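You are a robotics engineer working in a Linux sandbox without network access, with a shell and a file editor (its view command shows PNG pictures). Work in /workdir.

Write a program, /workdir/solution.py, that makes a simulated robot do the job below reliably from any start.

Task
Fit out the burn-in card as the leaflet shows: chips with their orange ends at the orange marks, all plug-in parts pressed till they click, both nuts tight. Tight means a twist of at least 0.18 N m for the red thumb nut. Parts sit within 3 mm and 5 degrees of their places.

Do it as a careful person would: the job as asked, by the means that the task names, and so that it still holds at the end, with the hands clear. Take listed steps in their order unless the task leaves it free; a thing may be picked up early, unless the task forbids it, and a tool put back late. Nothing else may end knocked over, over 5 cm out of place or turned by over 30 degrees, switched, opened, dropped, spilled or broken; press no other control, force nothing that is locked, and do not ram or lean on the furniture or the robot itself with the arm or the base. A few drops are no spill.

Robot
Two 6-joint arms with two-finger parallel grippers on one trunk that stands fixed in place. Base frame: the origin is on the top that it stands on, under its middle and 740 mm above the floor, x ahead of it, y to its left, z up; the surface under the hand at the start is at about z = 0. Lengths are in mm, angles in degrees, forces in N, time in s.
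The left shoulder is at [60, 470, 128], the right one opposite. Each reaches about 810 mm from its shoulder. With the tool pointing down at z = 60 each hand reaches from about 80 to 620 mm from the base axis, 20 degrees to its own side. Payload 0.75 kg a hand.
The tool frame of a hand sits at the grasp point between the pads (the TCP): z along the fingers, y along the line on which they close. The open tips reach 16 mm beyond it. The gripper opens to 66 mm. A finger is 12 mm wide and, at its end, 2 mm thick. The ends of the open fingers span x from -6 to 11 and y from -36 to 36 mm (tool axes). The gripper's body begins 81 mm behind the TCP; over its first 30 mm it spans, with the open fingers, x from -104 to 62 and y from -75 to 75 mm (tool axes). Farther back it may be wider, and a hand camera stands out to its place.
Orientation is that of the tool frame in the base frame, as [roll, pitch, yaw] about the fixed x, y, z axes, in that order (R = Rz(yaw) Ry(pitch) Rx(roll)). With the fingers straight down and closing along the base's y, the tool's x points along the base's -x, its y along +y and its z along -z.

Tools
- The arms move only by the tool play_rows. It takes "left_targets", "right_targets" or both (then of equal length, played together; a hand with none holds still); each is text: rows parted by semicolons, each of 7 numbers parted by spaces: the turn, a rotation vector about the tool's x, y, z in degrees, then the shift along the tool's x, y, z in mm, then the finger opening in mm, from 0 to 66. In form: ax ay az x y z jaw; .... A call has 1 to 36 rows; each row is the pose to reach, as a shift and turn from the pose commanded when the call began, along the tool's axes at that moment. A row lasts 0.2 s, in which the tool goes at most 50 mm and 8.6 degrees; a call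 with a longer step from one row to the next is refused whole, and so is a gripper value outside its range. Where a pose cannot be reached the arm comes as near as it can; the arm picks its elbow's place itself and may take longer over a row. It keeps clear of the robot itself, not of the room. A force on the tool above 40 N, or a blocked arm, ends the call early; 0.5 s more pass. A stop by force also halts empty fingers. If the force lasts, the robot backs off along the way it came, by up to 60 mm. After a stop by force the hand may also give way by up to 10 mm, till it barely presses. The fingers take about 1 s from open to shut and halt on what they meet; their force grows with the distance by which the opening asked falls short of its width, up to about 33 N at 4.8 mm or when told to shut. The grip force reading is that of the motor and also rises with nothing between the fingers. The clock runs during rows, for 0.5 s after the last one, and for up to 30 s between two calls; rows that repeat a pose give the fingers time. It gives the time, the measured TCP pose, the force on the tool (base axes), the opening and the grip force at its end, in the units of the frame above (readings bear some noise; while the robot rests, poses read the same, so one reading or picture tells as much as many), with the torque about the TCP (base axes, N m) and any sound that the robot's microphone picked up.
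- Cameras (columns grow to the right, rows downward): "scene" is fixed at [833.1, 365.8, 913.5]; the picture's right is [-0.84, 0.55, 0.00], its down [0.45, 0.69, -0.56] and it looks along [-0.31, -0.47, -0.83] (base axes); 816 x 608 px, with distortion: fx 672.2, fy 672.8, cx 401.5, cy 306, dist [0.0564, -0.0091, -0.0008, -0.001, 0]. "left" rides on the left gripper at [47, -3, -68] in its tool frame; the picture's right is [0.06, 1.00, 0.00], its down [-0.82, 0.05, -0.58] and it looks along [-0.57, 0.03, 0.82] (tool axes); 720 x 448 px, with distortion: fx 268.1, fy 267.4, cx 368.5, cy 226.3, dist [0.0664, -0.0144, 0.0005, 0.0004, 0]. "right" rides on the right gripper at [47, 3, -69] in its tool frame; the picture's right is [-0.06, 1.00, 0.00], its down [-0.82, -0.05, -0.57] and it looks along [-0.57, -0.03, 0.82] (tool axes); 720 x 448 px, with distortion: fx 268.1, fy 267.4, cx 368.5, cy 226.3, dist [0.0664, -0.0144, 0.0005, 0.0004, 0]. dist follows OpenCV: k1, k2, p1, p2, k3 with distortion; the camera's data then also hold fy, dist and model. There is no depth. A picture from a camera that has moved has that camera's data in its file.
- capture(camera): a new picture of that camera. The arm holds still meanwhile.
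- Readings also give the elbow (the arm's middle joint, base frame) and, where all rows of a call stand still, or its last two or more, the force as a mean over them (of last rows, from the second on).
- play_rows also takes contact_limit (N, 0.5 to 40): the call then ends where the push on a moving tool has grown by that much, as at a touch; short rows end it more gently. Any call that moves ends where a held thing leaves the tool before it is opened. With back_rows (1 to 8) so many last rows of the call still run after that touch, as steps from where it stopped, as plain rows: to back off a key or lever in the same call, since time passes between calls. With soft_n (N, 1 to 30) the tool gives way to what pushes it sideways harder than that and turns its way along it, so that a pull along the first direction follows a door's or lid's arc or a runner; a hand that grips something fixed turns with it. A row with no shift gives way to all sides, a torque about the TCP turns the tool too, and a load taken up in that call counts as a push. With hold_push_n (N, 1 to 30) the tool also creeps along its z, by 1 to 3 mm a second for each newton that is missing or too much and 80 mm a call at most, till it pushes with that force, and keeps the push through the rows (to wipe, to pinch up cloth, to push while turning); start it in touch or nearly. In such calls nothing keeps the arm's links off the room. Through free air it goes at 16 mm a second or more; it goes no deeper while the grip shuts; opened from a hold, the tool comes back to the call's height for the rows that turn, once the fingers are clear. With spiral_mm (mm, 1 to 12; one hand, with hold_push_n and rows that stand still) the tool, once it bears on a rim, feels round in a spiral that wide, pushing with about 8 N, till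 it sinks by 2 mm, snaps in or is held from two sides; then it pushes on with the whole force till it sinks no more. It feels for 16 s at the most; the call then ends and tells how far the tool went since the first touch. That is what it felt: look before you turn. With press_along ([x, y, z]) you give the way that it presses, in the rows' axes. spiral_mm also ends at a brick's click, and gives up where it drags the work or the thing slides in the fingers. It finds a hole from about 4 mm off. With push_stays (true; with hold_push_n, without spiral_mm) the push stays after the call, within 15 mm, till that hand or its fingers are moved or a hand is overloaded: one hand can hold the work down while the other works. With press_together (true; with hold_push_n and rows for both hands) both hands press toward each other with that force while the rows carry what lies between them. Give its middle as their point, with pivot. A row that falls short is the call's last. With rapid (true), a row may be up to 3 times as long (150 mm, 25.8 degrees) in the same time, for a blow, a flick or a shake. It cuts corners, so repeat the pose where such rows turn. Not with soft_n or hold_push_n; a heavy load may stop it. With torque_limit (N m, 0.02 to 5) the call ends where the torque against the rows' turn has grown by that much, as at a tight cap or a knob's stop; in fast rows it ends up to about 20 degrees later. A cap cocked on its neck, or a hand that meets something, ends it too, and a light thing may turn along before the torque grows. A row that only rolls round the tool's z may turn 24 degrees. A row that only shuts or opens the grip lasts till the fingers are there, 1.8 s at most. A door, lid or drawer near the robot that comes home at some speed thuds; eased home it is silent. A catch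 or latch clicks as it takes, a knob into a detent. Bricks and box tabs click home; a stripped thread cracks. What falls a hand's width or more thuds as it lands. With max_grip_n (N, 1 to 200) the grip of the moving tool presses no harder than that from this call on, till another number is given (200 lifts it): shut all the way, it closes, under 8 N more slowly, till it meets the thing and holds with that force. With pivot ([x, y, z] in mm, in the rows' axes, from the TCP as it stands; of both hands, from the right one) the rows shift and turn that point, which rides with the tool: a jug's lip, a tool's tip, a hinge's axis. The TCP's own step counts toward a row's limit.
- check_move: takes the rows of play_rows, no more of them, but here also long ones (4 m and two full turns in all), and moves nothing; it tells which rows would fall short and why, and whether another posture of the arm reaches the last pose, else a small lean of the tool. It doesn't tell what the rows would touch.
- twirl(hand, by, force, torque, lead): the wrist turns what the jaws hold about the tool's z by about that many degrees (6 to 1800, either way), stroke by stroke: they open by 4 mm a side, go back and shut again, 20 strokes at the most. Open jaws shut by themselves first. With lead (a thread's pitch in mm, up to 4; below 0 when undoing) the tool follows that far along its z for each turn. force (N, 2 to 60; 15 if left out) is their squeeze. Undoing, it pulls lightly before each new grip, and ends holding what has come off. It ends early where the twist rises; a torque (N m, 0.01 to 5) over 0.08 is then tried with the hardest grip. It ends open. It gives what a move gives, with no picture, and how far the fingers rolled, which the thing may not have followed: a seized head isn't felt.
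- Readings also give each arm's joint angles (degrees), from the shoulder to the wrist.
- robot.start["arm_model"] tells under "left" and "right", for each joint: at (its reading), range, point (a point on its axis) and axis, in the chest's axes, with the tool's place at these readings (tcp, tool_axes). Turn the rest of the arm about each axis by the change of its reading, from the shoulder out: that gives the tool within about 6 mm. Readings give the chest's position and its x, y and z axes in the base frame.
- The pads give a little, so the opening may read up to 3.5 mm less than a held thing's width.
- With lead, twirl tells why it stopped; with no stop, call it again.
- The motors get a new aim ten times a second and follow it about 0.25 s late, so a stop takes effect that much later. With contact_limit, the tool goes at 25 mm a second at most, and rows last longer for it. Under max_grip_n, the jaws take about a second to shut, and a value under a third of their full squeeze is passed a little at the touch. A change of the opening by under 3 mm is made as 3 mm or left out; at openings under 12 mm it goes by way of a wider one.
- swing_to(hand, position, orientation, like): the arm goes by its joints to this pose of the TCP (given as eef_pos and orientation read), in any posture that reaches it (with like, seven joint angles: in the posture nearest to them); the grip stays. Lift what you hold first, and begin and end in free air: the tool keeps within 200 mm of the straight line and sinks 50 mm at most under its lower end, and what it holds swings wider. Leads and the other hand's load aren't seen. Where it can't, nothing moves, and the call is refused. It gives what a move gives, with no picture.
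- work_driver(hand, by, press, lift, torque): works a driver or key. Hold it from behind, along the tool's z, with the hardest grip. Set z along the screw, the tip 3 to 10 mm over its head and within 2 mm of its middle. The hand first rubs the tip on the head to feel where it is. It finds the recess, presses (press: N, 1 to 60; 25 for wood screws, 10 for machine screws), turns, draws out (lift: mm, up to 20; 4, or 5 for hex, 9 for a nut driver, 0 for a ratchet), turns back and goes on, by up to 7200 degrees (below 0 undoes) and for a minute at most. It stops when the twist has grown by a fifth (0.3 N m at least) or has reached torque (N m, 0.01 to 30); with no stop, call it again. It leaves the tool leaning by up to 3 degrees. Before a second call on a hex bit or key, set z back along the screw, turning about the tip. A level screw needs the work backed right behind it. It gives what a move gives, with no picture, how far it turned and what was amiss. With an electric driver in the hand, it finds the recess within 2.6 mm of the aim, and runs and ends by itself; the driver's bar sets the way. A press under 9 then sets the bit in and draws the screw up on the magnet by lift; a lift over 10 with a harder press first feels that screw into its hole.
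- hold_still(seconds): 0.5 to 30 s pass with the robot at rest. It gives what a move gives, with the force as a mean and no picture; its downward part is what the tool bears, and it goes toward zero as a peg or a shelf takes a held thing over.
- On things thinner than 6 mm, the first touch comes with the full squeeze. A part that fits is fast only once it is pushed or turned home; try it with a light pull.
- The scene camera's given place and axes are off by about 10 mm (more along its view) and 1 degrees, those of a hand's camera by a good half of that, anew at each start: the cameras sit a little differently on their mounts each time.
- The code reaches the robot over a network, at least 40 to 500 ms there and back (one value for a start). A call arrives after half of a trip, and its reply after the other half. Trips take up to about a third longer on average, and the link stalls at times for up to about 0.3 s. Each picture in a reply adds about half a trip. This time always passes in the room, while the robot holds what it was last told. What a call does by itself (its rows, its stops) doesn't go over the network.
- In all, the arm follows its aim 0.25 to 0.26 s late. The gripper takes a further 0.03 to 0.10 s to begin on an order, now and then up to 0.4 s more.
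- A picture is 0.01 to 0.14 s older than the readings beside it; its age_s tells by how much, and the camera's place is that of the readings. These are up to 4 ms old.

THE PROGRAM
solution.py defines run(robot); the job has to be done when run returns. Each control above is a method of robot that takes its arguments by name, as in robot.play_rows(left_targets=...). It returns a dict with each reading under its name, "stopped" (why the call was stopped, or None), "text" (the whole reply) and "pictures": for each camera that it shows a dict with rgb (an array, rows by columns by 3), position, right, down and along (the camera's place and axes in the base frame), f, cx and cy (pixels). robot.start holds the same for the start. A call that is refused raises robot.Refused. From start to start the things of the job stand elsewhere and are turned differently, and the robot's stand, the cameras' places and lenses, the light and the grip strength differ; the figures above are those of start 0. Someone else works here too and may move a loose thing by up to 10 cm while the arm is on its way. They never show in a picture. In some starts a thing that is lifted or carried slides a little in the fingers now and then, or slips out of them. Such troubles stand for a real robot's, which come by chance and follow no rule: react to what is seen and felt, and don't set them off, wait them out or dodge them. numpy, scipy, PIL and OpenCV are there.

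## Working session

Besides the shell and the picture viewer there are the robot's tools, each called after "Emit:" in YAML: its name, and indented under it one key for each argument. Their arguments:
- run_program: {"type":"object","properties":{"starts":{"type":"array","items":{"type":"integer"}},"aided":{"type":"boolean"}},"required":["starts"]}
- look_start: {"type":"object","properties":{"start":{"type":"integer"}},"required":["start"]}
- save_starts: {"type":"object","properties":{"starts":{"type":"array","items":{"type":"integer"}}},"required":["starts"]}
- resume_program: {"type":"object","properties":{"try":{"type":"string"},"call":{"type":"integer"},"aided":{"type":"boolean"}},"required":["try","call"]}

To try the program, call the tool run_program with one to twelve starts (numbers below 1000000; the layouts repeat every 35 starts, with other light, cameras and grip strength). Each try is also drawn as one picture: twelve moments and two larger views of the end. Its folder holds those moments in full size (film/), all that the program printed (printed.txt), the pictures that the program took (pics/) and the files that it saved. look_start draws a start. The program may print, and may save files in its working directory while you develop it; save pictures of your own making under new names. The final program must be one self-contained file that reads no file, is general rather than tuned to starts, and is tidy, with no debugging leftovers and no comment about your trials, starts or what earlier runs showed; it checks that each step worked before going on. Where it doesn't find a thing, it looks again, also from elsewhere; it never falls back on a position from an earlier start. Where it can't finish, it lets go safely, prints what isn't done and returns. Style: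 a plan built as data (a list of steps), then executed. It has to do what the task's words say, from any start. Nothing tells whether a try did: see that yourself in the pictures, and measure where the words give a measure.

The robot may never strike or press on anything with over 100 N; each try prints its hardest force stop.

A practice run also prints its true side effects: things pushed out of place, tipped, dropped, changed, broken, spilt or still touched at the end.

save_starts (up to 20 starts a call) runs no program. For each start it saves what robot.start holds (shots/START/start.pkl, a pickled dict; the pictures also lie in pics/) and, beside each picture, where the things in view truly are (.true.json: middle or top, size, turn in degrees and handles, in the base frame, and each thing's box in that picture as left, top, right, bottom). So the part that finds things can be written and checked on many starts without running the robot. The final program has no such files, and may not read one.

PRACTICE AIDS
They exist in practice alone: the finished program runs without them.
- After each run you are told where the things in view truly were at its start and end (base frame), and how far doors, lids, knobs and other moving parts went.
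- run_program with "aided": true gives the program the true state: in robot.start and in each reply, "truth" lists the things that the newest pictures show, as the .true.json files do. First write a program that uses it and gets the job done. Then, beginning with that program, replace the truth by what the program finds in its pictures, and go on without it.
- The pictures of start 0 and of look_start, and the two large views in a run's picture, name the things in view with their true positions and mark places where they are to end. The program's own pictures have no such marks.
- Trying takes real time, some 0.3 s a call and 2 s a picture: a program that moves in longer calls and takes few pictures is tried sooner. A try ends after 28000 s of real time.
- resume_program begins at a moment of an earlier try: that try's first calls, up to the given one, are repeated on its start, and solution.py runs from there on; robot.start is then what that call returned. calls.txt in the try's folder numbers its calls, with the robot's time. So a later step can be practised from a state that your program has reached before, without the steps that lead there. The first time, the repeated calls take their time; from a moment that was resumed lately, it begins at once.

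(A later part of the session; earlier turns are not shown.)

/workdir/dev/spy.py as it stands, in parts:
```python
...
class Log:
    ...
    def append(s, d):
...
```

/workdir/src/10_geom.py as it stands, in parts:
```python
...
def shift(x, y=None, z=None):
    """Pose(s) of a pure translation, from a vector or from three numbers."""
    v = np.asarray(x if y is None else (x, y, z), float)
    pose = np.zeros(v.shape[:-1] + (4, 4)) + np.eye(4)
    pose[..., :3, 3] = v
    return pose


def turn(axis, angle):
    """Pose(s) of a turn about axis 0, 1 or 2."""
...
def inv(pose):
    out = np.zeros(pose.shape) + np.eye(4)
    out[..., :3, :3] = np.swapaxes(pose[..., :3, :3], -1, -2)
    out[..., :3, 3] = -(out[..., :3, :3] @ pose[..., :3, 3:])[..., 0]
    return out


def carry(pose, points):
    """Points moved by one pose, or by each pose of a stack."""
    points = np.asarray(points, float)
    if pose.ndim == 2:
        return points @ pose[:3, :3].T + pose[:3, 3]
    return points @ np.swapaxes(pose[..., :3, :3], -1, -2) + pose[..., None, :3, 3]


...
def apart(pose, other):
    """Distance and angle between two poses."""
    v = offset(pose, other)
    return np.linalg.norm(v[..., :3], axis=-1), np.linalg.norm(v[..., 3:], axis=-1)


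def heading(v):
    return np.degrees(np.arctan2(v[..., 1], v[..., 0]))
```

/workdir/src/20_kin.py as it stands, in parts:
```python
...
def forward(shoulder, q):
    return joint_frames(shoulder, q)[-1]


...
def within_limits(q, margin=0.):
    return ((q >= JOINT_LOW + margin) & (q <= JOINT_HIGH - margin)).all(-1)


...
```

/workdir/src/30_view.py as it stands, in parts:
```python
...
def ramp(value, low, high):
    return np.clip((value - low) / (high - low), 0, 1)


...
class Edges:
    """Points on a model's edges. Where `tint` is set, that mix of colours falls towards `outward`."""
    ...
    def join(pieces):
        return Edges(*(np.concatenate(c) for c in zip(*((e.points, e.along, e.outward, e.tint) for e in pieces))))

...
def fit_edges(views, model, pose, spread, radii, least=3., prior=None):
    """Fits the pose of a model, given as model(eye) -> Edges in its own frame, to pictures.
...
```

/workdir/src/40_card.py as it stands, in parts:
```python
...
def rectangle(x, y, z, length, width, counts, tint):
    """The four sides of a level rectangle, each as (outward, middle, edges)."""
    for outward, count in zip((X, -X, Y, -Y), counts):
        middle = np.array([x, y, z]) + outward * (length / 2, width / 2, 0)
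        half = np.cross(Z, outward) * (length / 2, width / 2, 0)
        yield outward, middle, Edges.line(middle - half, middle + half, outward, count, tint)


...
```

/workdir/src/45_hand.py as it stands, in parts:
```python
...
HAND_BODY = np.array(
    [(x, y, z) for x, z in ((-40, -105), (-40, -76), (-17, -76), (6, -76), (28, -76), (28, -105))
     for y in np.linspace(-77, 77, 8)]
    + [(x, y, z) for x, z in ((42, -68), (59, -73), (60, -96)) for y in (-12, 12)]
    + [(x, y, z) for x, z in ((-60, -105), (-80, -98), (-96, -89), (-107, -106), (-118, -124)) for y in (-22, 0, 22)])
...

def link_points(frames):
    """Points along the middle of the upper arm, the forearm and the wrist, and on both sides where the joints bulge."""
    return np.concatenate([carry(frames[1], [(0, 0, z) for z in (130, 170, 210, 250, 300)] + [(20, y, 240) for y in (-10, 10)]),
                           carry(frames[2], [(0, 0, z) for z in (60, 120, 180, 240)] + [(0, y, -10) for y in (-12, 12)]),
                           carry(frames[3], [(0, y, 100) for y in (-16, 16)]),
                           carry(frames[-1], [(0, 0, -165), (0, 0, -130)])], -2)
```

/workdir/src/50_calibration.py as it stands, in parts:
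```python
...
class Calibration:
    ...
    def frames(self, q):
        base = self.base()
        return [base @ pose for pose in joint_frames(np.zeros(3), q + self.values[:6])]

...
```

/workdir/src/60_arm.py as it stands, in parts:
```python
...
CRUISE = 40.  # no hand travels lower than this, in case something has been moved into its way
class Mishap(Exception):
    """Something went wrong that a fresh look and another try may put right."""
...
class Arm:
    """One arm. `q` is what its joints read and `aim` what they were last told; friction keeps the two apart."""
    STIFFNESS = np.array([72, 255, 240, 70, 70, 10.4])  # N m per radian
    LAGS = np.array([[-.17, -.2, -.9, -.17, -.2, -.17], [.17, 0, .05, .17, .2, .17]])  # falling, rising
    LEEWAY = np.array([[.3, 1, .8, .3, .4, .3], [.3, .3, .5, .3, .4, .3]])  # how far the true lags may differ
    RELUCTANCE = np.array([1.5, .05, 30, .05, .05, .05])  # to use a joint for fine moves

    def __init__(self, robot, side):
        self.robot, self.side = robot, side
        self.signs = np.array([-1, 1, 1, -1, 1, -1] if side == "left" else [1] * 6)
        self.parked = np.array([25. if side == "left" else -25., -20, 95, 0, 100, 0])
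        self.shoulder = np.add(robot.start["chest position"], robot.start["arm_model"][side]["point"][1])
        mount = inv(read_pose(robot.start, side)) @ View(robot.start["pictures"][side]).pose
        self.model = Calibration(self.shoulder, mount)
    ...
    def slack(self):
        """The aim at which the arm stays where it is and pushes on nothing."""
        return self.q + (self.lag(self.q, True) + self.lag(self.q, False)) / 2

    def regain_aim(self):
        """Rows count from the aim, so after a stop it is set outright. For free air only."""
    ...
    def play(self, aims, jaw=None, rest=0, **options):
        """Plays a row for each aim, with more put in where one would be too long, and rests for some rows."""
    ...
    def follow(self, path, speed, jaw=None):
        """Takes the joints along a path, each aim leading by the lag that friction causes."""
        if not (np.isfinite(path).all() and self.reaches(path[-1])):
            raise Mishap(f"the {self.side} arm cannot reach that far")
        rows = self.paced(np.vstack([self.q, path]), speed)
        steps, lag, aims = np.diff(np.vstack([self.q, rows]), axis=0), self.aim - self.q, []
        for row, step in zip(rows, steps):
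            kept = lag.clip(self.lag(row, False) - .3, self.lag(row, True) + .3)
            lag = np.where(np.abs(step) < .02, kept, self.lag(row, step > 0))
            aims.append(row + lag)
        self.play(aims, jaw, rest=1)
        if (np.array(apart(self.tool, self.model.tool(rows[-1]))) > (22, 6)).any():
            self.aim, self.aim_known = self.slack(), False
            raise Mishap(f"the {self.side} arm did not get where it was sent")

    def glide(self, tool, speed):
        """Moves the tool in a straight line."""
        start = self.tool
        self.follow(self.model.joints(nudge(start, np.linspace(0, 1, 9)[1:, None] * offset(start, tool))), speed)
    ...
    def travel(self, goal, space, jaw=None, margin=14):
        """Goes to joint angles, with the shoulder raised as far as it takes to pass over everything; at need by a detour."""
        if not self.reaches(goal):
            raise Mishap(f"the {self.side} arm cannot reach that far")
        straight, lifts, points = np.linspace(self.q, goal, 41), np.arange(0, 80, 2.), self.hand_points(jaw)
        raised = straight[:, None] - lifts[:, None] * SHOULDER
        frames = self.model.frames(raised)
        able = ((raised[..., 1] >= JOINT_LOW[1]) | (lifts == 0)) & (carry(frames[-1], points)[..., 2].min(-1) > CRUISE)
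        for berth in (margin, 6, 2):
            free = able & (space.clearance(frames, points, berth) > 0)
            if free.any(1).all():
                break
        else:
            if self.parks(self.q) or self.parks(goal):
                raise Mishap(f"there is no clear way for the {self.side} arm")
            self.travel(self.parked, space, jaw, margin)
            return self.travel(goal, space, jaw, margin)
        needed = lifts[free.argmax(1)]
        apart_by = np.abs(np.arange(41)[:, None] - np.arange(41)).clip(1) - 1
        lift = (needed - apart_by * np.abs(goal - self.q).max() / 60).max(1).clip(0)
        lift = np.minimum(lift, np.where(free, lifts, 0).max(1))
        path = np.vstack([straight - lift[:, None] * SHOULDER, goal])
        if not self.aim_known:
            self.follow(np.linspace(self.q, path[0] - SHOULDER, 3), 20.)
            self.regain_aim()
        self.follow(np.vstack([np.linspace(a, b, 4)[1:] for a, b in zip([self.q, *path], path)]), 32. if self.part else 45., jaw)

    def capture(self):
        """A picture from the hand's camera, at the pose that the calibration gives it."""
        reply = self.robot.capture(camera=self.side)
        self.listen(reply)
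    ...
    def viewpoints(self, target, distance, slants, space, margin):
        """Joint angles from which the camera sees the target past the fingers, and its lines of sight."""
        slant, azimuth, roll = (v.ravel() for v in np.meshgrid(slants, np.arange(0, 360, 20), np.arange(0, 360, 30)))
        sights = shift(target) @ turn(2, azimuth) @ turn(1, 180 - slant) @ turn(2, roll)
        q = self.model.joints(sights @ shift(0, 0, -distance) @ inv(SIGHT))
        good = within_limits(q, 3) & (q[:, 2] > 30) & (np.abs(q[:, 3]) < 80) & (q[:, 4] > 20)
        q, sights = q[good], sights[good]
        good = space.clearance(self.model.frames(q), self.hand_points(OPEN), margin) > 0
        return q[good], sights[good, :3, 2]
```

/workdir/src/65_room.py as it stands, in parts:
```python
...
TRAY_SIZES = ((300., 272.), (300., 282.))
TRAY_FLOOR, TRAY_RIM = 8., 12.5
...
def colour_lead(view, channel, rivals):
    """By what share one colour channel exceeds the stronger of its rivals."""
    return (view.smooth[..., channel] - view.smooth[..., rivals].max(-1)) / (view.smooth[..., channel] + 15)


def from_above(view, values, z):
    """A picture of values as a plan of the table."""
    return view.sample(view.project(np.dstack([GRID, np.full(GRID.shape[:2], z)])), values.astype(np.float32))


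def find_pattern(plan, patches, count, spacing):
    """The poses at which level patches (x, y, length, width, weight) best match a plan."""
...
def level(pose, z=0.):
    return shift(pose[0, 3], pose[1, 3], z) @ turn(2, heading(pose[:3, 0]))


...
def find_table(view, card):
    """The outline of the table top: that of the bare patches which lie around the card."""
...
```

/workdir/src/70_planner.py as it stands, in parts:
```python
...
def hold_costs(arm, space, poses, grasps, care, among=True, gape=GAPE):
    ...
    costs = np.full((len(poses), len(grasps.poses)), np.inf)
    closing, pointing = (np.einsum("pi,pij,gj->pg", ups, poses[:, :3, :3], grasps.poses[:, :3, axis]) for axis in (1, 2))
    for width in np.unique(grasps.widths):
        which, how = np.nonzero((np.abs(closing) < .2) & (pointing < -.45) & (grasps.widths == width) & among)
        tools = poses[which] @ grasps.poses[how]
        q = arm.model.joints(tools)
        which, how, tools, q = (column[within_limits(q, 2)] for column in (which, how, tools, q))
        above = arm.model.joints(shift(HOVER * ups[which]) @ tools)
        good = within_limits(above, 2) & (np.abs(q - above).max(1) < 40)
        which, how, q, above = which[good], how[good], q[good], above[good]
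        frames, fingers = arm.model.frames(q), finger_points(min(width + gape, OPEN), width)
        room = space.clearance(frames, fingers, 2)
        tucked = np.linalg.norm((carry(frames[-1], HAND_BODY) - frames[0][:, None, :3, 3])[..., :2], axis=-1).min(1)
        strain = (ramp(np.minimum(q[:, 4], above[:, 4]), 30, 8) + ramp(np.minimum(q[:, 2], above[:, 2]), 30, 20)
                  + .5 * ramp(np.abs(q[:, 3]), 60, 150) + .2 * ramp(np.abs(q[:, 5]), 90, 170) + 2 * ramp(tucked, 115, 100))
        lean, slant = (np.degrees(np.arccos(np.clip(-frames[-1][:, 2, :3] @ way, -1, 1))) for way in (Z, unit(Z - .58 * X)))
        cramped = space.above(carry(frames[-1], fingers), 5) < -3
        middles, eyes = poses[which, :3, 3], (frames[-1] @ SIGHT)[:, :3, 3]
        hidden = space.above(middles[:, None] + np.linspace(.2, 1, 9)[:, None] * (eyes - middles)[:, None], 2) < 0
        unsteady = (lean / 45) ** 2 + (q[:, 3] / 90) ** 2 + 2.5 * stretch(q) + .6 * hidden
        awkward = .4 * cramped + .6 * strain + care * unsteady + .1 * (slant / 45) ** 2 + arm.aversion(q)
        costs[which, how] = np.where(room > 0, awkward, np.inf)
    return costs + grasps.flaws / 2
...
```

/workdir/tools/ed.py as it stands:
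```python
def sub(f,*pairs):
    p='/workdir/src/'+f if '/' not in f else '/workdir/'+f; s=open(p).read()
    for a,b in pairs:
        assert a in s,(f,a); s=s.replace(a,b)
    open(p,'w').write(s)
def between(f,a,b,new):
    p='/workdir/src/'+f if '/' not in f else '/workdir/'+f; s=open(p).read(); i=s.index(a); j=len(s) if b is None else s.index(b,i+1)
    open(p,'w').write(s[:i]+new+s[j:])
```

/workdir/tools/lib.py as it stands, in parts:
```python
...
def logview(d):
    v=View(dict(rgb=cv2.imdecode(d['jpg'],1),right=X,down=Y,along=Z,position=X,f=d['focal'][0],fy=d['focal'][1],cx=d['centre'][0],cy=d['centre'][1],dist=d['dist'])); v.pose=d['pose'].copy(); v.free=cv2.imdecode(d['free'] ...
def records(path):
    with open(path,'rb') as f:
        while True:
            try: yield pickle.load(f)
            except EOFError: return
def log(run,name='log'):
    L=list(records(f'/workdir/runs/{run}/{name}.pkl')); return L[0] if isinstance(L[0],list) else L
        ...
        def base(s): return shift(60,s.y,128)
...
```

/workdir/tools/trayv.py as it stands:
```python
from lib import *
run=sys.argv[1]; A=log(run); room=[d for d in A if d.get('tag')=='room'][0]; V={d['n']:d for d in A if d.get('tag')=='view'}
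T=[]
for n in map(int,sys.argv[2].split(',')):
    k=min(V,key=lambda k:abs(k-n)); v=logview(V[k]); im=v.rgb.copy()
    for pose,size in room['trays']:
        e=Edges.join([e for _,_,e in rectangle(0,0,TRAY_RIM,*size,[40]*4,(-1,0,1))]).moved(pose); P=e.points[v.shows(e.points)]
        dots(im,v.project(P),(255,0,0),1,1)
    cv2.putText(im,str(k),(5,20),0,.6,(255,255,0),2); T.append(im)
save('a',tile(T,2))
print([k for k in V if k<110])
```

```bash
cd /workdir; cat dev/spy.py dev/full.py; cat build.sh
```

```text
# ================================================================ DEV
import os, pickle, sys, time, traceback
np.set_printoptions(precision=1, suppress=True, linewidth=200)
TRACE = open("trace.txt", "w", buffering=1)
def trace(*a): print("%d %.0fs" % (SPY.n, SPY.t), *a, file=TRACE)
class Log:
    def __init__(s, name): s.f = open(name, "wb")
    def append(s, d):
        d.setdefault("n", SPY.n); pickle.dump(d, s.f); s.f.flush(); t = d.get("tag")
        ln = lambda T: np.degrees(np.arccos(np.clip(-T[2, 2], -1, 1)))
        if t == "move":
            m = d["move"]; trace("move", d["kind"], d["pose"][:3, 3], "z", d["pose"][:3, 2], *(("NONE",) if m is None else (m[0], "w%d" % m[2], carry(m[1], TIP), "%.0f>%.0f c%.1f" % (ln(d["pose"] @ m[1]), ln(m[3] @ m[1]), m[5]), "final" if m[4] else m[3][:3, 3])))
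        elif t == "hold": trace("  hold", offset(d["was"], d["hold"]), offset(d["was"], d["slid"]), d["hits"])
        elif t == "refit": trace("  refit", d["kind"][:6], "n%d m%.2f tilt%.0f" % (d["count"], d["score"], d["tilt"]), d["pose"][:3, 3], "moved %.0f" % apart(d["was"], d["pose"])[0])
        elif t == "cardfit": trace("  card", offset(BENCH[0].card, d["pose"]), d["hits"], d["seen"])
        elif t in ("line", "touch", "press", "down", "off", "label", "note"): trace("  " + t, *["%s=%s" % (k, round(v, 1) if isinstance(v, float) else np.round(v * 100) if k == "contrast" else v) for k, v in d.items() if k not in ("tag", "n")])
class Spy:
    n = t = 0; truth = None
    def attach(s, robot):
        s.r = robot; s.start = robot.start; s.Refused = robot.Refused; s.truth = robot.start.get("truth")
    def __getattr__(s, name):
        def call(**k):
            r = getattr(s.r, name)(**k)
            s.n += 1
            s.last = r; s.truth = r.get("truth", s.truth); s.t = r.get("time", s.t)
            extra = [l for l in r["text"].split("\n") if l and not l.startswith(("left", "right", "time", "chest", "truth", "stops so far"))] if name != "capture" else []
            if extra: trace("TEXT", name, extra)
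            if r.get("stopped"): trace("STOP", name, r["stopped"])
            return r
        return call
SPY = Spy(); LOG = Log("log.pkl"); CALLS = Log("calls.pkl")
_play = Arm.play
def spy_play(self, aims, jaw=None, rest=0, **o):
    q0 = self.q.copy()
    try: return _play(self, aims, jaw, rest, **o)
    finally: CALLS.append(dict(side=self.side, q0=q0, q=self.q.copy(), aims=np.array(aims), force=self.force, torque=SPY.last.get(self.side + "_wrist_torque"), width=self.width, extra=sys._getframe(1).f_code.co_name + "<" + sys._getframe(2).f_code.co_name + "<" + sys._getframe(3).f_code.co_name, tool=self.tool))
Arm.play = spy_play
def keep(tag, view, **more):
    LOG.append(dict(tag=tag, jpg=cv2.imencode(".jpg", view.rgb, [cv2.IMWRITE_JPEG_QUALITY, 98, cv2.IMWRITE_JPEG_SAMPLING_FACTOR, cv2.IMWRITE_JPEG_SAMPLING_FACTOR_444])[1], pose=view.pose.copy(), free=cv2.imencode(".png", view.free)[1], focal=view.focal, centre=view.centre, dist=view.dist, **more))
_cap = Arm.capture
def spy_cap(self):
    q0 = self.q.copy(); v = _cap(self)
    keep("view", v, side=self.side, q=self.q.copy(), q0=q0, tool=self.tool, opening=v.opening, who=sys._getframe(1).f_code.co_name, who2=sys._getframe(2).f_code.co_name, who3=sys._getframe(3).f_code.co_name,
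         parts=[(p.kind.name, p.pose.copy(), p.site) for p in BENCH[0].parts], held=self.part and (self.part.kind.name, self.grasped), truth=SPY.truth)
    return v
Arm.capture = spy_cap
_scene = Bench.scene
def spy_scene(b):
    v = _scene(b); keep("scene", v, who=sys._getframe(1).f_code.co_name, parts=[(p.kind.name, p.pose.copy(), p.site) for p in b.parts], truth=SPY.truth); return v
Bench.scene = spy_scene
BENCH = []
_bear = Bench.take_bearings
def spy_bear(b):
    _bear(b); LOG.append(dict(tag="room", card=b.card, leaflet=b.leaflet, trays=b.trays, table=b.table, scene=b.scene_pose, fixtures=b.fixtures, truth=SPY.truth))
Bench.take_bearings = spy_bear
def state(b):
    part = lambda p: p and (p.kind.name, p.pose, p.oriented, p.site, p.seat, p.turned)
    return dict(n=SPY.n, parts=[part(p) for p in b.parts], active=b.active and b.active.side, bench={k: v for k, v in vars(b).items() if k not in ("robot", "arms", "parts", "active")},
                arms={s: dict(part=part(a.part), model=vars(a.model), rest={k: v for k, v in vars(a).items() if k not in ("robot", "part", "model")}) for s, a in b.arms.items()})
def restore(s, robot):
    K = {k.name: k for k in KINDS}; part = lambda p: p and Part(K[p[0]], *p[1:])
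    b = Bench.__new__(Bench); vars(b).update(s["bench"], robot=robot, parts=[part(p) for p in s["parts"]], arms={})
    for side, d in s["arms"].items():
        a = b.arms[side] = Arm.__new__(Arm); a.model = Calibration.__new__(Calibration); vars(a.model).update(d["model"]); vars(a).update(d["rest"], robot=robot, part=part(d["part"]))
    b.active = b.arms.get(s["active"]); return b
STATES = open("states.pkl", "wb")
def checkpoint(b, name): pickle.dump((name, state(b)), STATES); STATES.flush(); trace("==", name)
def records(path):
    with open(path, "rb") as f:
        while True:
            try: yield pickle.load(f)
            except EOFError: return
def begin(robot):
    SPY.attach(robot)
    if os.path.exists("/workdir/resume.txt") and robot.start["time"] > 0:
        name, n = open("/workdir/resume.txt").read().split()
        s = [s for _, s in records(f"/workdir/runs/{name}/states.pkl") if s["n"] == int(n)][-1]; b = restore(s, SPY); SPY.n = s["n"]
        LOG.append(dict(tag="room", card=b.card, leaflet=b.leaflet, trays=b.trays, table=b.table, scene=b.scene_pose, truth=None))
    else: b = Bench(SPY)
    BENCH.append(b); return b
SKIP = ()
DROPS = {}
if os.path.exists("/workdir/drops.txt"): DROPS = eval(open("/workdir/drops.txt").read())
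RNG = np.random.default_rng(0); DROP = [0.]
_follow = Arm.follow
def drop_follow(self, path, speed, jaw=None):
    if self.part and sys._getframe(1).f_code.co_name == "travel" and len(path) > 20 and RNG.random() < DROP[0]:
        k = int(len(path) * min(1, .3 + .85 * RNG.random()))
        _follow(self, path[:k], speed, jaw); trace("FORCED DROP", self.part.kind.name, (self.tool @ self.hold)[:3, 3], carry(inv(BENCH[0].card), (self.tool @ self.hold)[:3, 3]))
        self.play([self.aim], self.width + 14, rest=2); raise Mishap("forced drop")
    return _follow(self, path, speed, jaw)
Arm.follow = drop_follow
def run(robot):
    global RNG
    t0 = time.time(); bench, mishaps, troubled, failed = begin(robot), collections.Counter(), False, []
    name = os.getcwd().split("start")[-1]; trace(os.getcwd(), sys.argv, [k for k in robot.start if "eef" not in k][:30])
    key = round(robot.start["left_eef_pos"][0] + robot.start["right_eef_pos"][1]); RNG = np.random.default_rng(abs(key)); DROP[0] = DROPS.get(key, DROPS.get(key + 1, DROPS.get(key - 1, DROPS.get("all", 0.)))); trace("key", key, DROP)
    try:
        while undone := [step for step in PLAN if step.name not in bench.done and step not in failed and step.name not in SKIP]:
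            step = undone[0]
            try:
                if troubled: checkpoint(bench, "recover"); recover(bench)
                troubled = False
                checkpoint(bench, str(step))
                step.action(bench, step)
                bench.note_done(step.name)
            except Exception as mishap:
                if not isinstance(mishap, (Mishap, robot.Refused)): traceback.print_exc(file=TRACE); print("CRASH")
                print(SPY.n, step.name[-6:], str(mishap).replace("stopped: stopped in row", "")[:64]); trace("MISHAP", mishap); bench.note_mishap()
                mishaps[step], troubled = mishaps[step] + (str(mishap) != "forced drop"), True
                if mishaps[step] >= 4: failed.append(step)
                if len(failed) > 1 or SPY.t > 4300: break
        withdraw(bench)
    except Exception:
        traceback.print_exc(file=TRACE); print(traceback.format_exc()[-300:])
    checkpoint(bench, "end"); print("FAILED" if failed else "ok", [s.name for s in failed], "calls", SPY.n, "sim %d real %d cpu %d" % (SPY.t, time.time() - t0, time.process_time()))
#!/bin/bash
cd /workdir
cat src/[0-9]*.py > solution.py
if [ -n "$1" ]; then cat dev/spy.py >> solution.py; for f in "$@"; do cat dev/$f.py >> solution.py; done; fi
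python -m py_compile solution.py && wc -l solution.py
python tools/lint.py
```

```bash
cd /workdir; cat tools/drift.py; sed -n 1,221p src/30_view.py | grep -n "def \|^class " ; sed -n '/^def fit_edges/,$p' src/30_view.py; cat src/40_card.py | head -49
```

```text
from lib import *
a=Arm.__new__(Arm); a.lags=Arm.LAGS.copy()
for run in sorted(glob.glob('/workdir/runs/'+sys.argv[1]+'*')):
    run=os.path.basename(run); out=[]; E=[]
    for d in log(run,'calls'):
        if 'travel' in d['extra'] or 'approach' in d['extra'].split('<')[1:3] and d['extra'].startswith('follow'):
            lag=d['aims'][-1]-d['q']; ex=lag-lag.clip(a.lag(d['q'],False),a.lag(d['q'],True)); E.append(np.abs(ex))
            if np.abs(ex).max()>1.6: out.append((d['n'],d['side'][0],np.round(ex,1).tolist(),np.round(d['q']).tolist()))
    print(run,np.percentile(E,95,axis=0),len(out))
    for o in out[:5]: print('    ',*o)
5:def ramp(value, low, high):
9:def colour_maps(rgb):
34:class View:
37:    def __init__(self, picture):
49:    def eye(self):
52:    def project(self, points):
64:    def rays(self, pixels):
69:    def at_height(self, pixels, z):
73:    def sample(self, pixels, image=None, nearest=False):
80:    def shows(self, points):
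83:    def unmasked(self, pose):
88:    def without(self, solids, margin=0):
98:    def likeness(self, colour):
103:    def tinted(self, colour):
109:    def outline(self, solid):
120:class Edges:
128:    def line(start, end, outward, count, tint=(0, 0, 0), trim=.85):
135:    def join(pieces):
138:    def moved(self, pose):
142:    def only(self, keep):
146:def seek_edges(view, edges, radius):
168:def edge_support(view, edges, moves):
178:class Fit:
185:    def share(self):
189:def fit_edges(views, model, pose, spread, radii, least=3., prior=None):
def fit_edges(views, model, pose, spread, radii, least=3., prior=None):
    """Fits the pose of a model, given as model(eye) -> Edges in its own frame, to pictures.

    `spread` tells how far each of the six nudges from `prior` (the start, if left out) is likely to go.
    """
    prior = pose if prior is None else prior
    stiffness = np.diag(1 / np.asarray(spread, float) ** 2) if np.ndim(spread) == 1 else np.linalg.inv(spread)
    information, hits, seen = np.zeros((6, 6)), 0, 0
    for radius in radii:
        rows, gaps, seen = [np.zeros((0, 6))], [np.zeros(0)], 0
        for view in views:
            edges = model(carry(inv(pose), view.eye)).moved(pose)
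            edges = edges.only(view.shows(edges.points)) if len(edges.points) else edges
            if not len(edges.points):
                continue
            normal, found, strength, visible = seek_edges(view, edges, radius)
            good = visible & (strength > least)
            points = edges.points[good]
            slope = view.project(points[:, None] + .05 * np.eye(3)) - view.project(points)[:, None]
            slope = (slope * normal[good][:, None]).sum(2) / .05
            rows.append(np.hstack([slope, np.radians(np.cross(points - pose[:3, 3], slope))]))
            gaps.append(found[good])
            seen += visible.sum()
        rows, gaps = np.vstack(rows), np.concatenate(gaps)
        strayed, step, noise = offset(prior, pose), np.zeros(6), max(.5, radius / 4)
        for _ in range(5):
            weights = 1 / (noise ** 2 + (gaps - rows @ step) ** 2)
            information = rows.T @ (rows * weights[:, None])
            step = np.linalg.solve(information + stiffness, rows.T @ (weights * gaps) - stiffness @ strayed)
        pose = nudge(pose, step)
        hits = int((np.abs(gaps - rows @ step) < .8).sum())
    return Fit(pose, information, hits, int(seen))


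# ---------------------------------------------------------------- the card

BOARD_Z = 23.6
BOARD_SIZE = (185., 264.5)
CARD_SIZE = (190., 270., BOARD_Z)
STUD_TOP = 92.
STUDS = {"S1": (-55., -118.), "S2": (-55., 118.)}
CHANNELS = (-75., -25., 25., 75.)
MARK = (-30.3, 5.5, 30.5)  # the orange mark of each channel: x, length, width
# Sockets by name: middle (x, y), outer size (x, y) and height, in the card's frame.
SOCKETS = {
    **{f"U{k + 1}": (-55., y, 42., 34., 5.7) for k, y in enumerate(CHANNELS)},
    **{f"R{k + 1}": (8., y, 36., 26., 8.6) for k, y in enumerate(CHANNELS)},
    "F1": (64., -100., 21., 32., 8.6), "F2": (64., -58., 21., 32., 8.6),
    "J1": (64., -8., 32., 21., 8.6), "J2": (64., 34., 32., 21., 8.6),
    "K1": (64., 94., 30., 38., 8.6),
}
WHITE, BLACK, ORANGE, GREEN = (.5, 0, .5), (0, -1, 0), (1, -.5, -.5), (-1, 1, 0)


def rectangle(x, y, z, length, width, counts, tint):
    """The four sides of a level rectangle, each as (outward, middle, edges)."""
    for outward, count in zip((X, -X, Y, -Y), counts):
        middle = np.array([x, y, z]) + outward * (length / 2, width / 2, 0)
        half = np.cross(Z, outward) * (length / 2, width / 2, 0)
        yield outward, middle, Edges.line(middle - half, middle + half, outward, count, tint)


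def card_outline():
    """All edges of the card, and for each point on which side of its wall the eye has to be (0: any)."""
    pieces = []
    for name, (x, y, length, width, height) in SOCKETS.items():
        black = name.startswith("U")
        top = rectangle(x, y, BOARD_Z + height, length, width, [4] * 4, BLACK if black else WHITE)
        pieces += [(e, -1 if black else 0) for _, _, e in top]
        if black:
            pieces += [(e, 1) for _, _, e in rectangle(x, y, BOARD_Z, length, width, [4] * 4, BLACK)]
            pieces += [(e, 0) for _, _, e in rectangle(MARK[0], y, BOARD_Z, *MARK[1:], [3, 0, 1, 1], ORANGE)]
    pieces += [(e, 0) for _, _, e in rectangle(0, 0, BOARD_Z, *BOARD_SIZE, [24, 24, 18, 18], GREEN)]
    return Edges.join([e for e, _ in pieces]), np.concatenate([np.full(len(e.points), s) for e, s in pieces])


CARD_EDGES, CARD_EDGE_SIDES = card_outline()


def card_edges(eye):
    return CARD_EDGES.only(CARD_EDGE_SIDES * ((eye - CARD_EDGES.points) * CARD_EDGES.outward).sum(1) >= 0)
```

```bash
cd /workdir/tools; cat > /tmp/e1.py <<'E'
from ed import *
sub('dev/spy.py',('d["pose"][:3, 3], "moved %.0f" % apart(d["was"], d["pose"])[0])','*(() if d["pose"] is None else (d["pose"][:3, 3], "moved %.0f" % apart(d["was"], d["pose"])[0])))'))
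sub('45_hand.py',('''def link_points(frames):''','''def base_gap(q):
    """How far the hand is from where the robot steps in to keep it off the arm's own base."""
    balls = carry(forward(68 * Z, q), [(0, 31, -90), (0, -31, -90), (0, 39, -28), (0, -39, -28)])
    beyond = np.dstack([np.abs(balls[..., :2]) - (51, 33), balls[..., 2]]).reshape(balls.shape).clip(0)
    return (np.linalg.norm(beyond, axis=-1) - (104, 104, 80, 80)).min(-1)


def link_points(frames):'''))
sub('45_hand.py',('''    beyond = np.dstack([np.abs(balls[..., :2]) - (51, 33), balls[..., 2]]).reshape(balls.shape).clip(0)
''','''    beyond = np.concatenate([np.abs(balls[..., :2]) - (51, 33), balls[..., 2:]], -1).clip(0)
'''))
sub('70_planner.py',('''        good = within_limits(above, 2) & (np.abs(q - above).max(1) < 40)
        which, how, q, above = which[good], how[good], q[good], above[good]
''','''        gap = np.minimum(base_gap(q), base_gap(above))
        good = within_limits(above, 2) & (np.abs(q - above).max(1) < 40) & (gap > 0)
        which, how, q, above, gap = (column[good] for column in (which, how, q, above, gap))
'''),('''        tucked = np.linalg.norm((carry(frames[-1], HAND_BODY) - frames[0][:, None, :3, 3])[..., :2], axis=-1).min(1)
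''',''),('2 * ramp(tucked, 115, 100))','3 * ramp(gap, 20, 5))'))
sub('60_arm.py',('''& (np.abs(q[:, 3]) < 80) & (q[:, 4] > 20)
''','''& (np.abs(q[:, 3]) < 80) & (q[:, 4] > 20) & (base_gap(q) > 22)
'''),('''(carry(frames[-1], points)[..., 2].min(-1) > CRUISE)
''','''(carry(frames[-1], points)[..., 2].min(-1) > CRUISE)
        able &= base_gap(raised) > min(15, *base_gap(straight[[0, -1]]) - 3)
'''),('''32. if self.part else 45., jaw)
''','''32. if self.part else 45., jaw)
        if not self.aim_known:
            self.aim = self.slack()
            self.regain_aim()
'''),('''        self.play(aims, jaw, rest=1)
''','''        self.play(aims, jaw, rest=1)
        self.aim_known &= (np.abs(self.aim - self.slack()) < self.DRIFT).all()
'''),('''    RELUCTANCE =''','''    DRIFT = np.array([1.5, 4, 3.5, 1.8, 2.3, 1.8])  # a lag beyond this in free air tells that the robot has changed the aim
    RELUCTANCE ='''))
E
python /tmp/e1.py 2>&1 || (cp /tmp/e1.py e1_.py; python e1_.py; rm e1_.py)
cat > t.py <<'E'
from lib import *
import selffit as S
print(np.percentile(base_gap(S.Q),[0,2,10,50,90,98,100]), base_gap(S.F).min())
a=Arm.__new__(Arm); a.lags=Arm.LAGS.copy()
for run in sorted(glob.glob('/workdir/runs/026*')):
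    run=os.path.basename(run); out=[]; E=[]
    for d in log(run,'calls'):
        if d['extra'].startswith('follow'):
            a.q=d['q']; ex=np.abs(d['aims'][-1]-a.slack()); E.append(ex)
            if (ex>Arm.DRIFT).any(): out.append((d['n'],d['extra'][7:22],int(np.argmax(ex/Arm.DRIFT))))
    print(run,np.percentile(E,99,axis=0),len(out),out[:4])
E
python t.py 2>&1 | tail -14
```

```text
Traceback (most recent call last):
  File "/tmp/e1.py", line 1, in <module>
    from ed import *
ModuleNotFoundError: No module named 'ed'
343 118
[-13.21  -8.55  -5.38  -0.38   5.6   11.5   16.74] -3.161808591016353
026_start30 [0.58 1.47 1.65 0.71 1.   0.79] 0 []
026_start31 [0.36 1.3  1.15 0.73 0.75 0.54] 0 []
026_start32 [0.37 1.48 1.38 0.68 0.79 0.69] 0 []
026_start33 [0.6  1.62 1.65 0.66 0.95 0.81] 0 []
026_start34 [0.42 1.44 1.08 0.74 0.73 0.6 ] 0 []
026_start36 [2.38 4.4  1.11 5.14 1.79 5.04] 69 [(1604, 'drop_follow<tra', 1), (1606, 'drop_follow<tra', 5), (1608, 'drop_follow<tra', 3), (1610, 'drop_follow<tra', 5)]
026_start38 [0.39 1.45 1.38 0.58 0.86 0.61] 0 []
026_start40 [0.49 1.56 1.67 0.74 0.93 0.66] 0 []
026_start58 [0.47 1.47 1.42 0.63 0.78 0.63] 0 []
026_start59 [0.56 1.68 2.11 0.64 1.   0.74] 0 []
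026_start62 [0.53 1.51 1.2  0.79 0.75 0.76] 0 []
026_start84 [0.43 1.56 1.72 0.64 0.86 0.7 ] 1 [(1433, 'drop_follow<app', 5)]
```

```bash
cd /workdir/tools; cat > e_.py <<'E'
from ed import *
sub('60_arm.py',('''        if not self.aim_known:
            self.aim = self.slack()
            self.regain_aim()
''',''),('''        self.aim_known &= (np.abs(self.aim - self.slack()) < self.DRIFT).all()
''',''),('''            raise Mishap(f"the {self.side} arm did not get where it was sent")
''','''            raise Mishap(f"the {self.side} arm did not get where it was sent")
        if (np.abs(self.aim - self.slack()) > self.DRIFT).any():
            self.aim, self.aim_known = self.slack(), False
            self.regain_aim()
'''))
E
python e_.py; sed -n '/def follow/,/def glide/p' ../src/60_arm.py; python trayv.py 026_start30 1,2 ; sed -n '/^class Edges/,/^class Fit/p' ../src/30_view.py
```

```text
    def follow(self, path, speed, jaw=None):
        """Takes the joints along a path, each aim leading by the lag that friction causes."""
        if not (np.isfinite(path).all() and self.reaches(path[-1])):
            raise Mishap(f"the {self.side} arm cannot reach that far")
        rows = self.paced(np.vstack([self.q, path]), speed)
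        steps, lag, aims = np.diff(np.vstack([self.q, rows]), axis=0), self.aim - self.q, []
        for row, step in zip(rows, steps):
            kept = lag.clip(self.lag(row, False) - .3, self.lag(row, True) + .3)
            lag = np.where(np.abs(step) < .02, kept, self.lag(row, step > 0))
            aims.append(row + lag)
        self.play(aims, jaw, rest=1)
        if (np.array(apart(self.tool, self.model.tool(rows[-1]))) > (22, 6)).any():
            self.aim, self.aim_known = self.slack(), False
            raise Mishap(f"the {self.side} arm did not get where it was sent")
        if (np.abs(self.aim - self.slack()) > self.DRIFT).any():
            self.aim, self.aim_known = self.slack(), False
            self.regain_aim()

    def glide(self, tool, speed):
[9, 11, 13, 16, 18, 20, 22, 24, 26, 31, 33, 35, 37, 40, 42, 44, 46, 48, 50, 52, 54, 56, 61, 63, 65, 67, 69, 71, 76, 78, 80, 102, 105]
class Edges:
    """Points on a model's edges. Where `tint` is set, that mix of colours falls towards `outward`."""
    points: np.ndarray
    along: np.ndarray
    outward: np.ndarray
    tint: np.ndarray

    @staticmethod
    def line(start, end, outward, count, tint=(0, 0, 0), trim=.85):
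        start, end = np.asarray(start, float), np.asarray(end, float)
        steps = .5 + trim * ((np.arange(count) + .5) / count - .5)
        rows = [np.tile(np.asarray(v, float), (count, 1)) for v in (unit(end - start), outward, tint)]
        return Edges(start + steps[:, None] * (end - start), *rows)

    @staticmethod
    def join(pieces):
        return Edges(*(np.concatenate(c) for c in zip(*((e.points, e.along, e.outward, e.tint) for e in pieces))))

    def moved(self, pose):
        spin = pose[:3, :3].T
        return Edges(carry(pose, self.points), self.along @ spin, self.outward @ spin, self.tint)

    def only(self, keep):
        return Edges(self.points[keep], self.along[keep], self.outward[keep], self.tint[keep])


def seek_edges(view, edges, radius):
    """Searches across each edge point. Gives image normals, offsets in pixels, strengths and visibility."""
    pixels = view.project(edges.points)
    along = unit(view.project(edges.points + .3 * edges.along) - pixels)
    normal = along[:, ::-1] * (-1, 1)
    normal *= np.where(((view.project(edges.points + .3 * edges.outward) - pixels) * normal).sum(1) < 0, -1, 1)[:, None]
    steps = np.arange(-radius - 1, radius + 1.01, .5)
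    across = pixels[:, None] + normal[:, None] * steps[:, None]
    profile = sum(view.sample(across + k * along[:, None]) for k in (-1.5, 0, 1.5)) / 3
    free = view.sample(across, view.free, nearest=True) > 0
    fall = profile[:, :-2] - profile[:, 2:]
    response = np.where(edges.tint.any(1)[:, None], (fall * edges.tint[:, None]).sum(2), np.linalg.norm(fall, axis=2))
    before, peak, after = response[:, :-2], response[:, 1:-1], response[:, 2:]
    steps = steps[2:-2]
    score = np.where((peak >= before) & (peak >= after) & free[:, :-4] & free[:, 4:], peak, 0)
    best = np.arange(len(pixels)), (score * np.exp(-.5 * (steps / radius) ** 2)).argmax(1)
    curve = np.minimum(before[best] - 2 * peak[best] + after[best], -1e-6)
    found = steps[best[1]] + np.clip(.25 * (before[best] - after[best]) / curve, -.5, .5)
    middle = len(steps) // 2 + 2
    return normal, found, score[best], free[:, middle - 2:middle + 3].all(1)


def edge_support(view, edges, moves):
    """How clearly a picture shows each edge point after each move: up to 1, and about 0 in clutter or out of sight."""
    pixels = view.project(carry(moves, edges.points))
    along = 1.6 * unit(view.project(carry(moves, edges.points + .3 * edges.along)) - pixels)
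    across, lengthwise = (np.linalg.norm(view.sample(pixels + step) - view.sample(pixels - step), axis=-1)
                          for step in (along[..., ::-1] * (-1, 1), along))
    return (across - lengthwise) / (across + lengthwise + 12) * view.sample(pixels, view.free, nearest=True)


@dataclass
class Fit:
```

```bash
cd /workdir/tools; cat > t.py <<'E'
from lib import *
A=log('026_start30'); room=[d for d in A if d.get('tag')=='room'][0]
for th in room['truth']:
    if 'tray' in th['name'] or 'card' in th['name']: print(th)
print([(d['n'],d['who2']) for d in A if d.get('tag')=='view' and d['n']<100][-12:])
print(room['card'][:3,3],heading(room['card'][:3,0]),[(t[:3,3],heading(t[:3,0]),s) for t,s in room['trays']])
E
python t.py; python trayv.py 026_start30 61,65,71,78 >/dev/null; ls ../runs | cut -c1-3 | uniq -c | tr '\n' ' '
```

```text
{'name': 'burn-in card', 'centre': [475.0, -170.0, 46.0], 'size': [270.0, 190.0, 92.0], 'yaw': 90.0, 'tilt': 0, 'foot_top_z': [0.0, 92.0]}
[(52, 'survey'), (54, 'survey'), (56, 'survey'), (61, 'survey'), (63, 'survey'), (65, 'survey'), (67, 'survey'), (69, 'confirm'), (71, 'confirm'), (76, 'look_anew'), (78, 'look_anew'), (80, 'fetch')]
[ 452.79 -181.39    0.  ] 0.5556719963547598 [(array([ 494.93, -479.3 ,    0.  ]), np.float64(-179.46323031871842), (300.0, 282.0)), (array([475.21, 129.64,   0.  ]), np.float64(-179.91280166516097), (300.0, 282.0))]
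      1 003       1 004       2 005       1 006       1 007       1 008       4 009       2 010       1 011       3 012       4 013       1 014       1 015       1 016       1 017       1 018       1 019       1 020       6 021       8 022       1 023      11 024      12 025      12 026       1 027 
```

View /workdir/view/a.png

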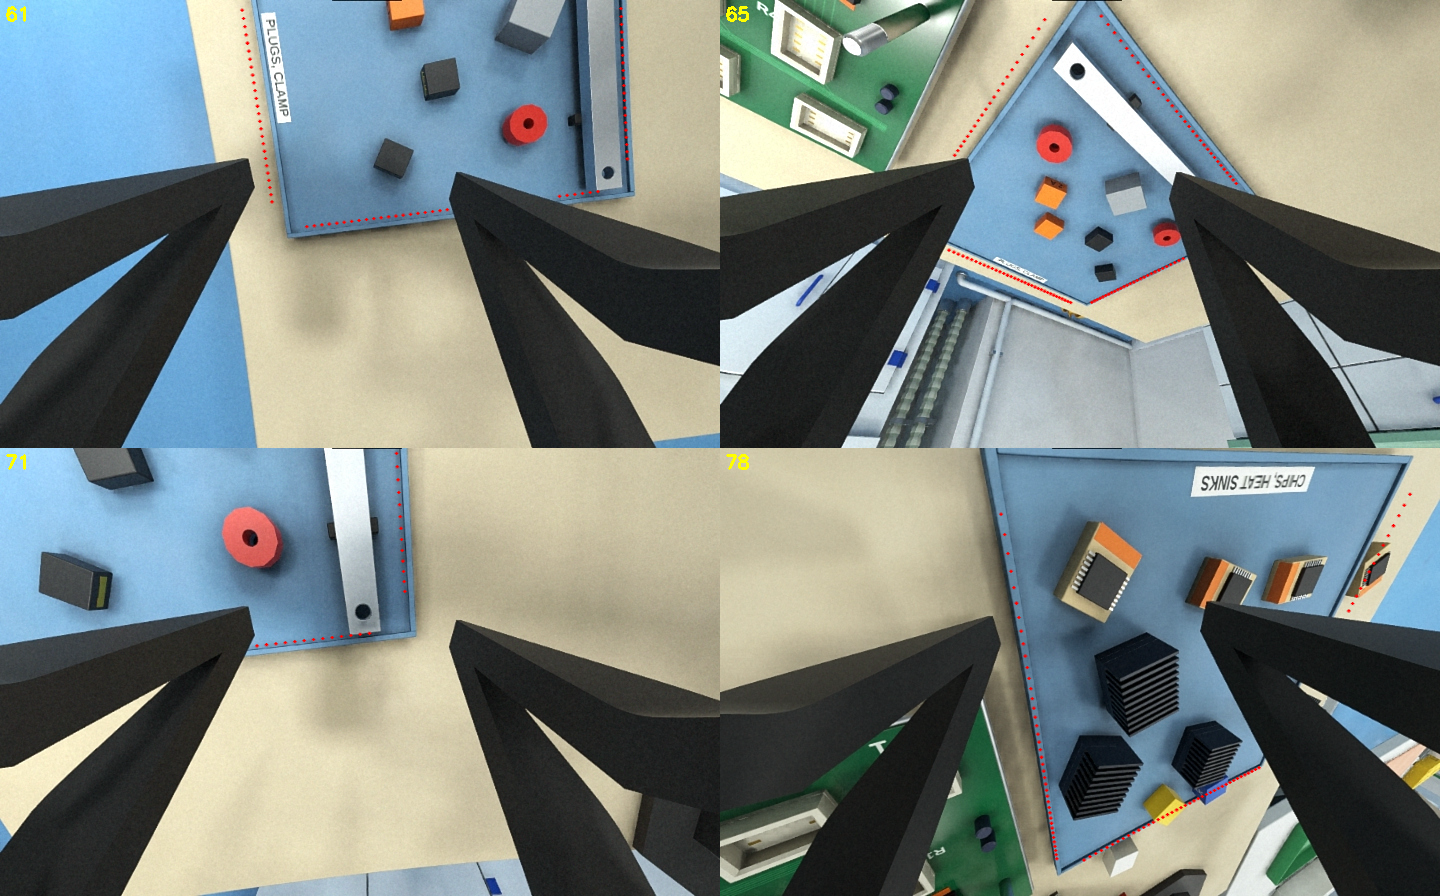

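```bash
cd /workdir/tools; cat > e_.py <<'E'
from ed import *
between('65_room.py','def find_trays(view):','def find_table(','''def fit_tray(views, rough, radii):
    """The number of edge points that are found of a tray near a rough pose, and its pose and size."""
    def outline(size, eye):  # against the table, a near wall ends at its foot
        sides = zip(*(rectangle(0, 0, z, *size, [25] * 4, (-1, 0, 1)) for z in (TRAY_RIM, 0)))
        return Edges.join([foot if (eye - middle) @ outward > 0 else top for (outward, middle, top), (_, _, foot) in sides])

    fits = [(fit_edges(views, functools.partial(outline, size), rough @ turn(2, yaw), [20, 20, 2, .1, .1, 4], radii, least=8.), size)
            for size, yaw in itertools.product(TRAY_SIZES, (0, 90))]
    fit, size = max(fits, key=lambda option: option[0].hits)
    return fit.hits, level(fit.pose), size


def find_trays(view):
    """Pose and size of each tray."""
    blueness = np.clip(colour_lead(view, 2, [0]) / .2, 0, 1) - .5
    roughs = find_pattern(from_above(view, blueness, TRAY_RIM), [(0, 0, 350, 325, -3.), (0, 0, 300, 275, 1.)], 2, 280)
    return [(pose, size) for hits, pose, size in (fit_tray([view], rough, (12, 8, 4, 3, 2)) for rough in roughs) if hits > 25]


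''')
E
python e_.py; cat > t.py <<'E'
from lib import *
from multiprocessing import Pool
def one(run):
    run=os.path.basename(run); A=[]
    for d in records(f'/workdir/runs/{run}/log.pkl'):
        A.append(d)
        if d.get('n',0)>110: break
    room=[d for d in A if d.get('tag')=='room'][0]; V=[logview(d) for d in A if d.get('tag')=='view' and d['who2']=='survey']
    c=[th for th in room['truth'] if 'card' in th['name']][0]; W=shift(*c['centre'][:2],0)@turn(2,c['yaw']-90)@inv(room['card'])
    s=run+' '
    for k,(pose,size) in enumerate(sorted(room['trays'],key=lambda t:t[0][1,3])):
        h,p,sz=fit_tray(V[4*k:4*k+4],pose,(30,20,12,8,4,3,2))
        s+=' | %s %d %4.1f %s h%d d%s'%((W@p)[:2,3].round(1),sz[1],(heading((W@p)[:3,0])+45)%180-45,'*' if sz!=size else ' ',h,(p-pose)[:2,3].round())
    return s
with Pool(6) as P:
    for s in P.map(one,sorted(glob.glob('/workdir/runs/02[56]*'))): print(s)
E
nproc; python t.py
```

```text
2
025_start23  | [ 495.4 -375.9] 272  0.0   h132 d[ 1. -3.] | [522.5 254.1] 282 -1.8   h171 d[-0.  7.]
025_start24  | [ 493.5 -426.5] 272  0.0   h147 d[-3. -9.] | [496.3 189.1] 282  0.1   h174 d[2. 2.]
025_start25  | [ 467.  -333.9] 272  3.0   h175 d[ 1. -4.] | [449.7 298.6] 282 -1.8   h209 d[-0.  5.]
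025_start26  | [ 495.3 -473.6] 272  0.0 * h167 d[-1.  7.] | [479.2 175.1] 272  2.9 * h198 d[-2. 10.]
025_start27  | [ 494.8 -425.8] 272 -0.1   h124 d[-5.  1.] | [495.4 190.6] 282 -0.0   h193 d[-9. 17.]
025_start28  | [ 502.2 -402.8] 272 -2.0   h138 d[ -7. -19.] | [517.4 249.4] 272  4.5   h135 d[-11. -10.]
025_start29  | [ 486.5 -459.7] 282 89.8 * h137 d[-9. 13.] | [523.8 153. ] 282 -0.6   h230 d[1. 1.]
025_start48  | [ 495. -378.] 272 -0.6   h192 d[ 1. -1.] | [494.1 243.7] 272  0.1 * h191 d[-2. 14.]
025_start49  | [ 491.5 -382.2] 272  1.0 * h166 d[-5.  6.] | [506. 251.] 282 -0.3   h167 d[-6. 12.]
025_start51  | [ 501.7 -397.1] 272 -0.5   h195 d[ -8. -13.] | [498.3 257.3] 282 -3.5 * h168 d[-11.  -3.]
025_start53  | [ 509.5 -383.7] 282  2.6 * h214 d[ 0. -7.] | [487.5 251.6] 282  0.5   h176 d[-3. 10.]
025_start57  | [ 444.8 -376.5] 272 -0.1   h210 d[ -5. -14.] | [445.  240.8] 282  0.0 * h190 d[-5. -3.]
026_start30  | [ 508.9 -460.1] 272 -0.3 * h160 d[-5.  8.] | [507.6 139.1] 272 89.8 * h151 d[ 7. -2.]
026_start31  | [ 509.5 -478.4] 272  1.2   h227 d[ -5. -11.] | [493.8 141.6] 282  0.1   h171 d[2. 4.]
026_start32  | [ 500.8 -381.3] 272 -0.3   h186 d[ -7. -13.] | [502.6 269.3] 282 -5.6 * h194 d[-12.  -4.]
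026_start33  | [ 516.2 -444.8] 272 -3.9   h214 d[-1. -2.] | [495.3 193.4] 272 -0.1 * h203 d[-4. 18.]
026_start34  | [ 494.7 -475.8] 272 -0.2   h161 d[-1. -7.] | [495.5 140.8] 282 -0.1   h163 d[2. 4.]
026_start36  | [ 495.9 -376.2] 272 -0.0   h164 d[ -4. -11.] | [523.6 249.7] 282 -2.8   h225 d[-1. -0.]
026_start38  | [ 495.2 -476.2] 272  0.1   h152 d[ 1. -4.] | [495.4 140.6] 282 -0.0   h142 d[-1.  8.]
026_start40  | [ 494.7 -468.3] 282 -0.1 * h152 d[1. 2.] | [491.2 155.9] 282  1.2   h160 d[3. 4.]
026_start58  | [ 494.8 -375.9] 272  0.0   h164 d[ 1. -4.] | [521.7 254.7] 282 -1.7   h204 d[-1.  8.]
026_start59  | [ 495.1 -418.9] 282 -0.1 * h177 d[ -7. -11.] | [495.9 189.6] 282 -0.2 * h182 d[-11.  -6.]
026_start62  | [ 487.3 -409.9] 282 89.8 * h145 d[-9. 13.] | [495.4 193.8] 272 -0.1 * h202 d[-3. 13.]
026_start84  | [ 491.9 -382.4] 272  1.0 * h224 d[ -6. -13.] | [506.6 250.6] 282 -0.3 * h177 d[-12.  -5.]
```

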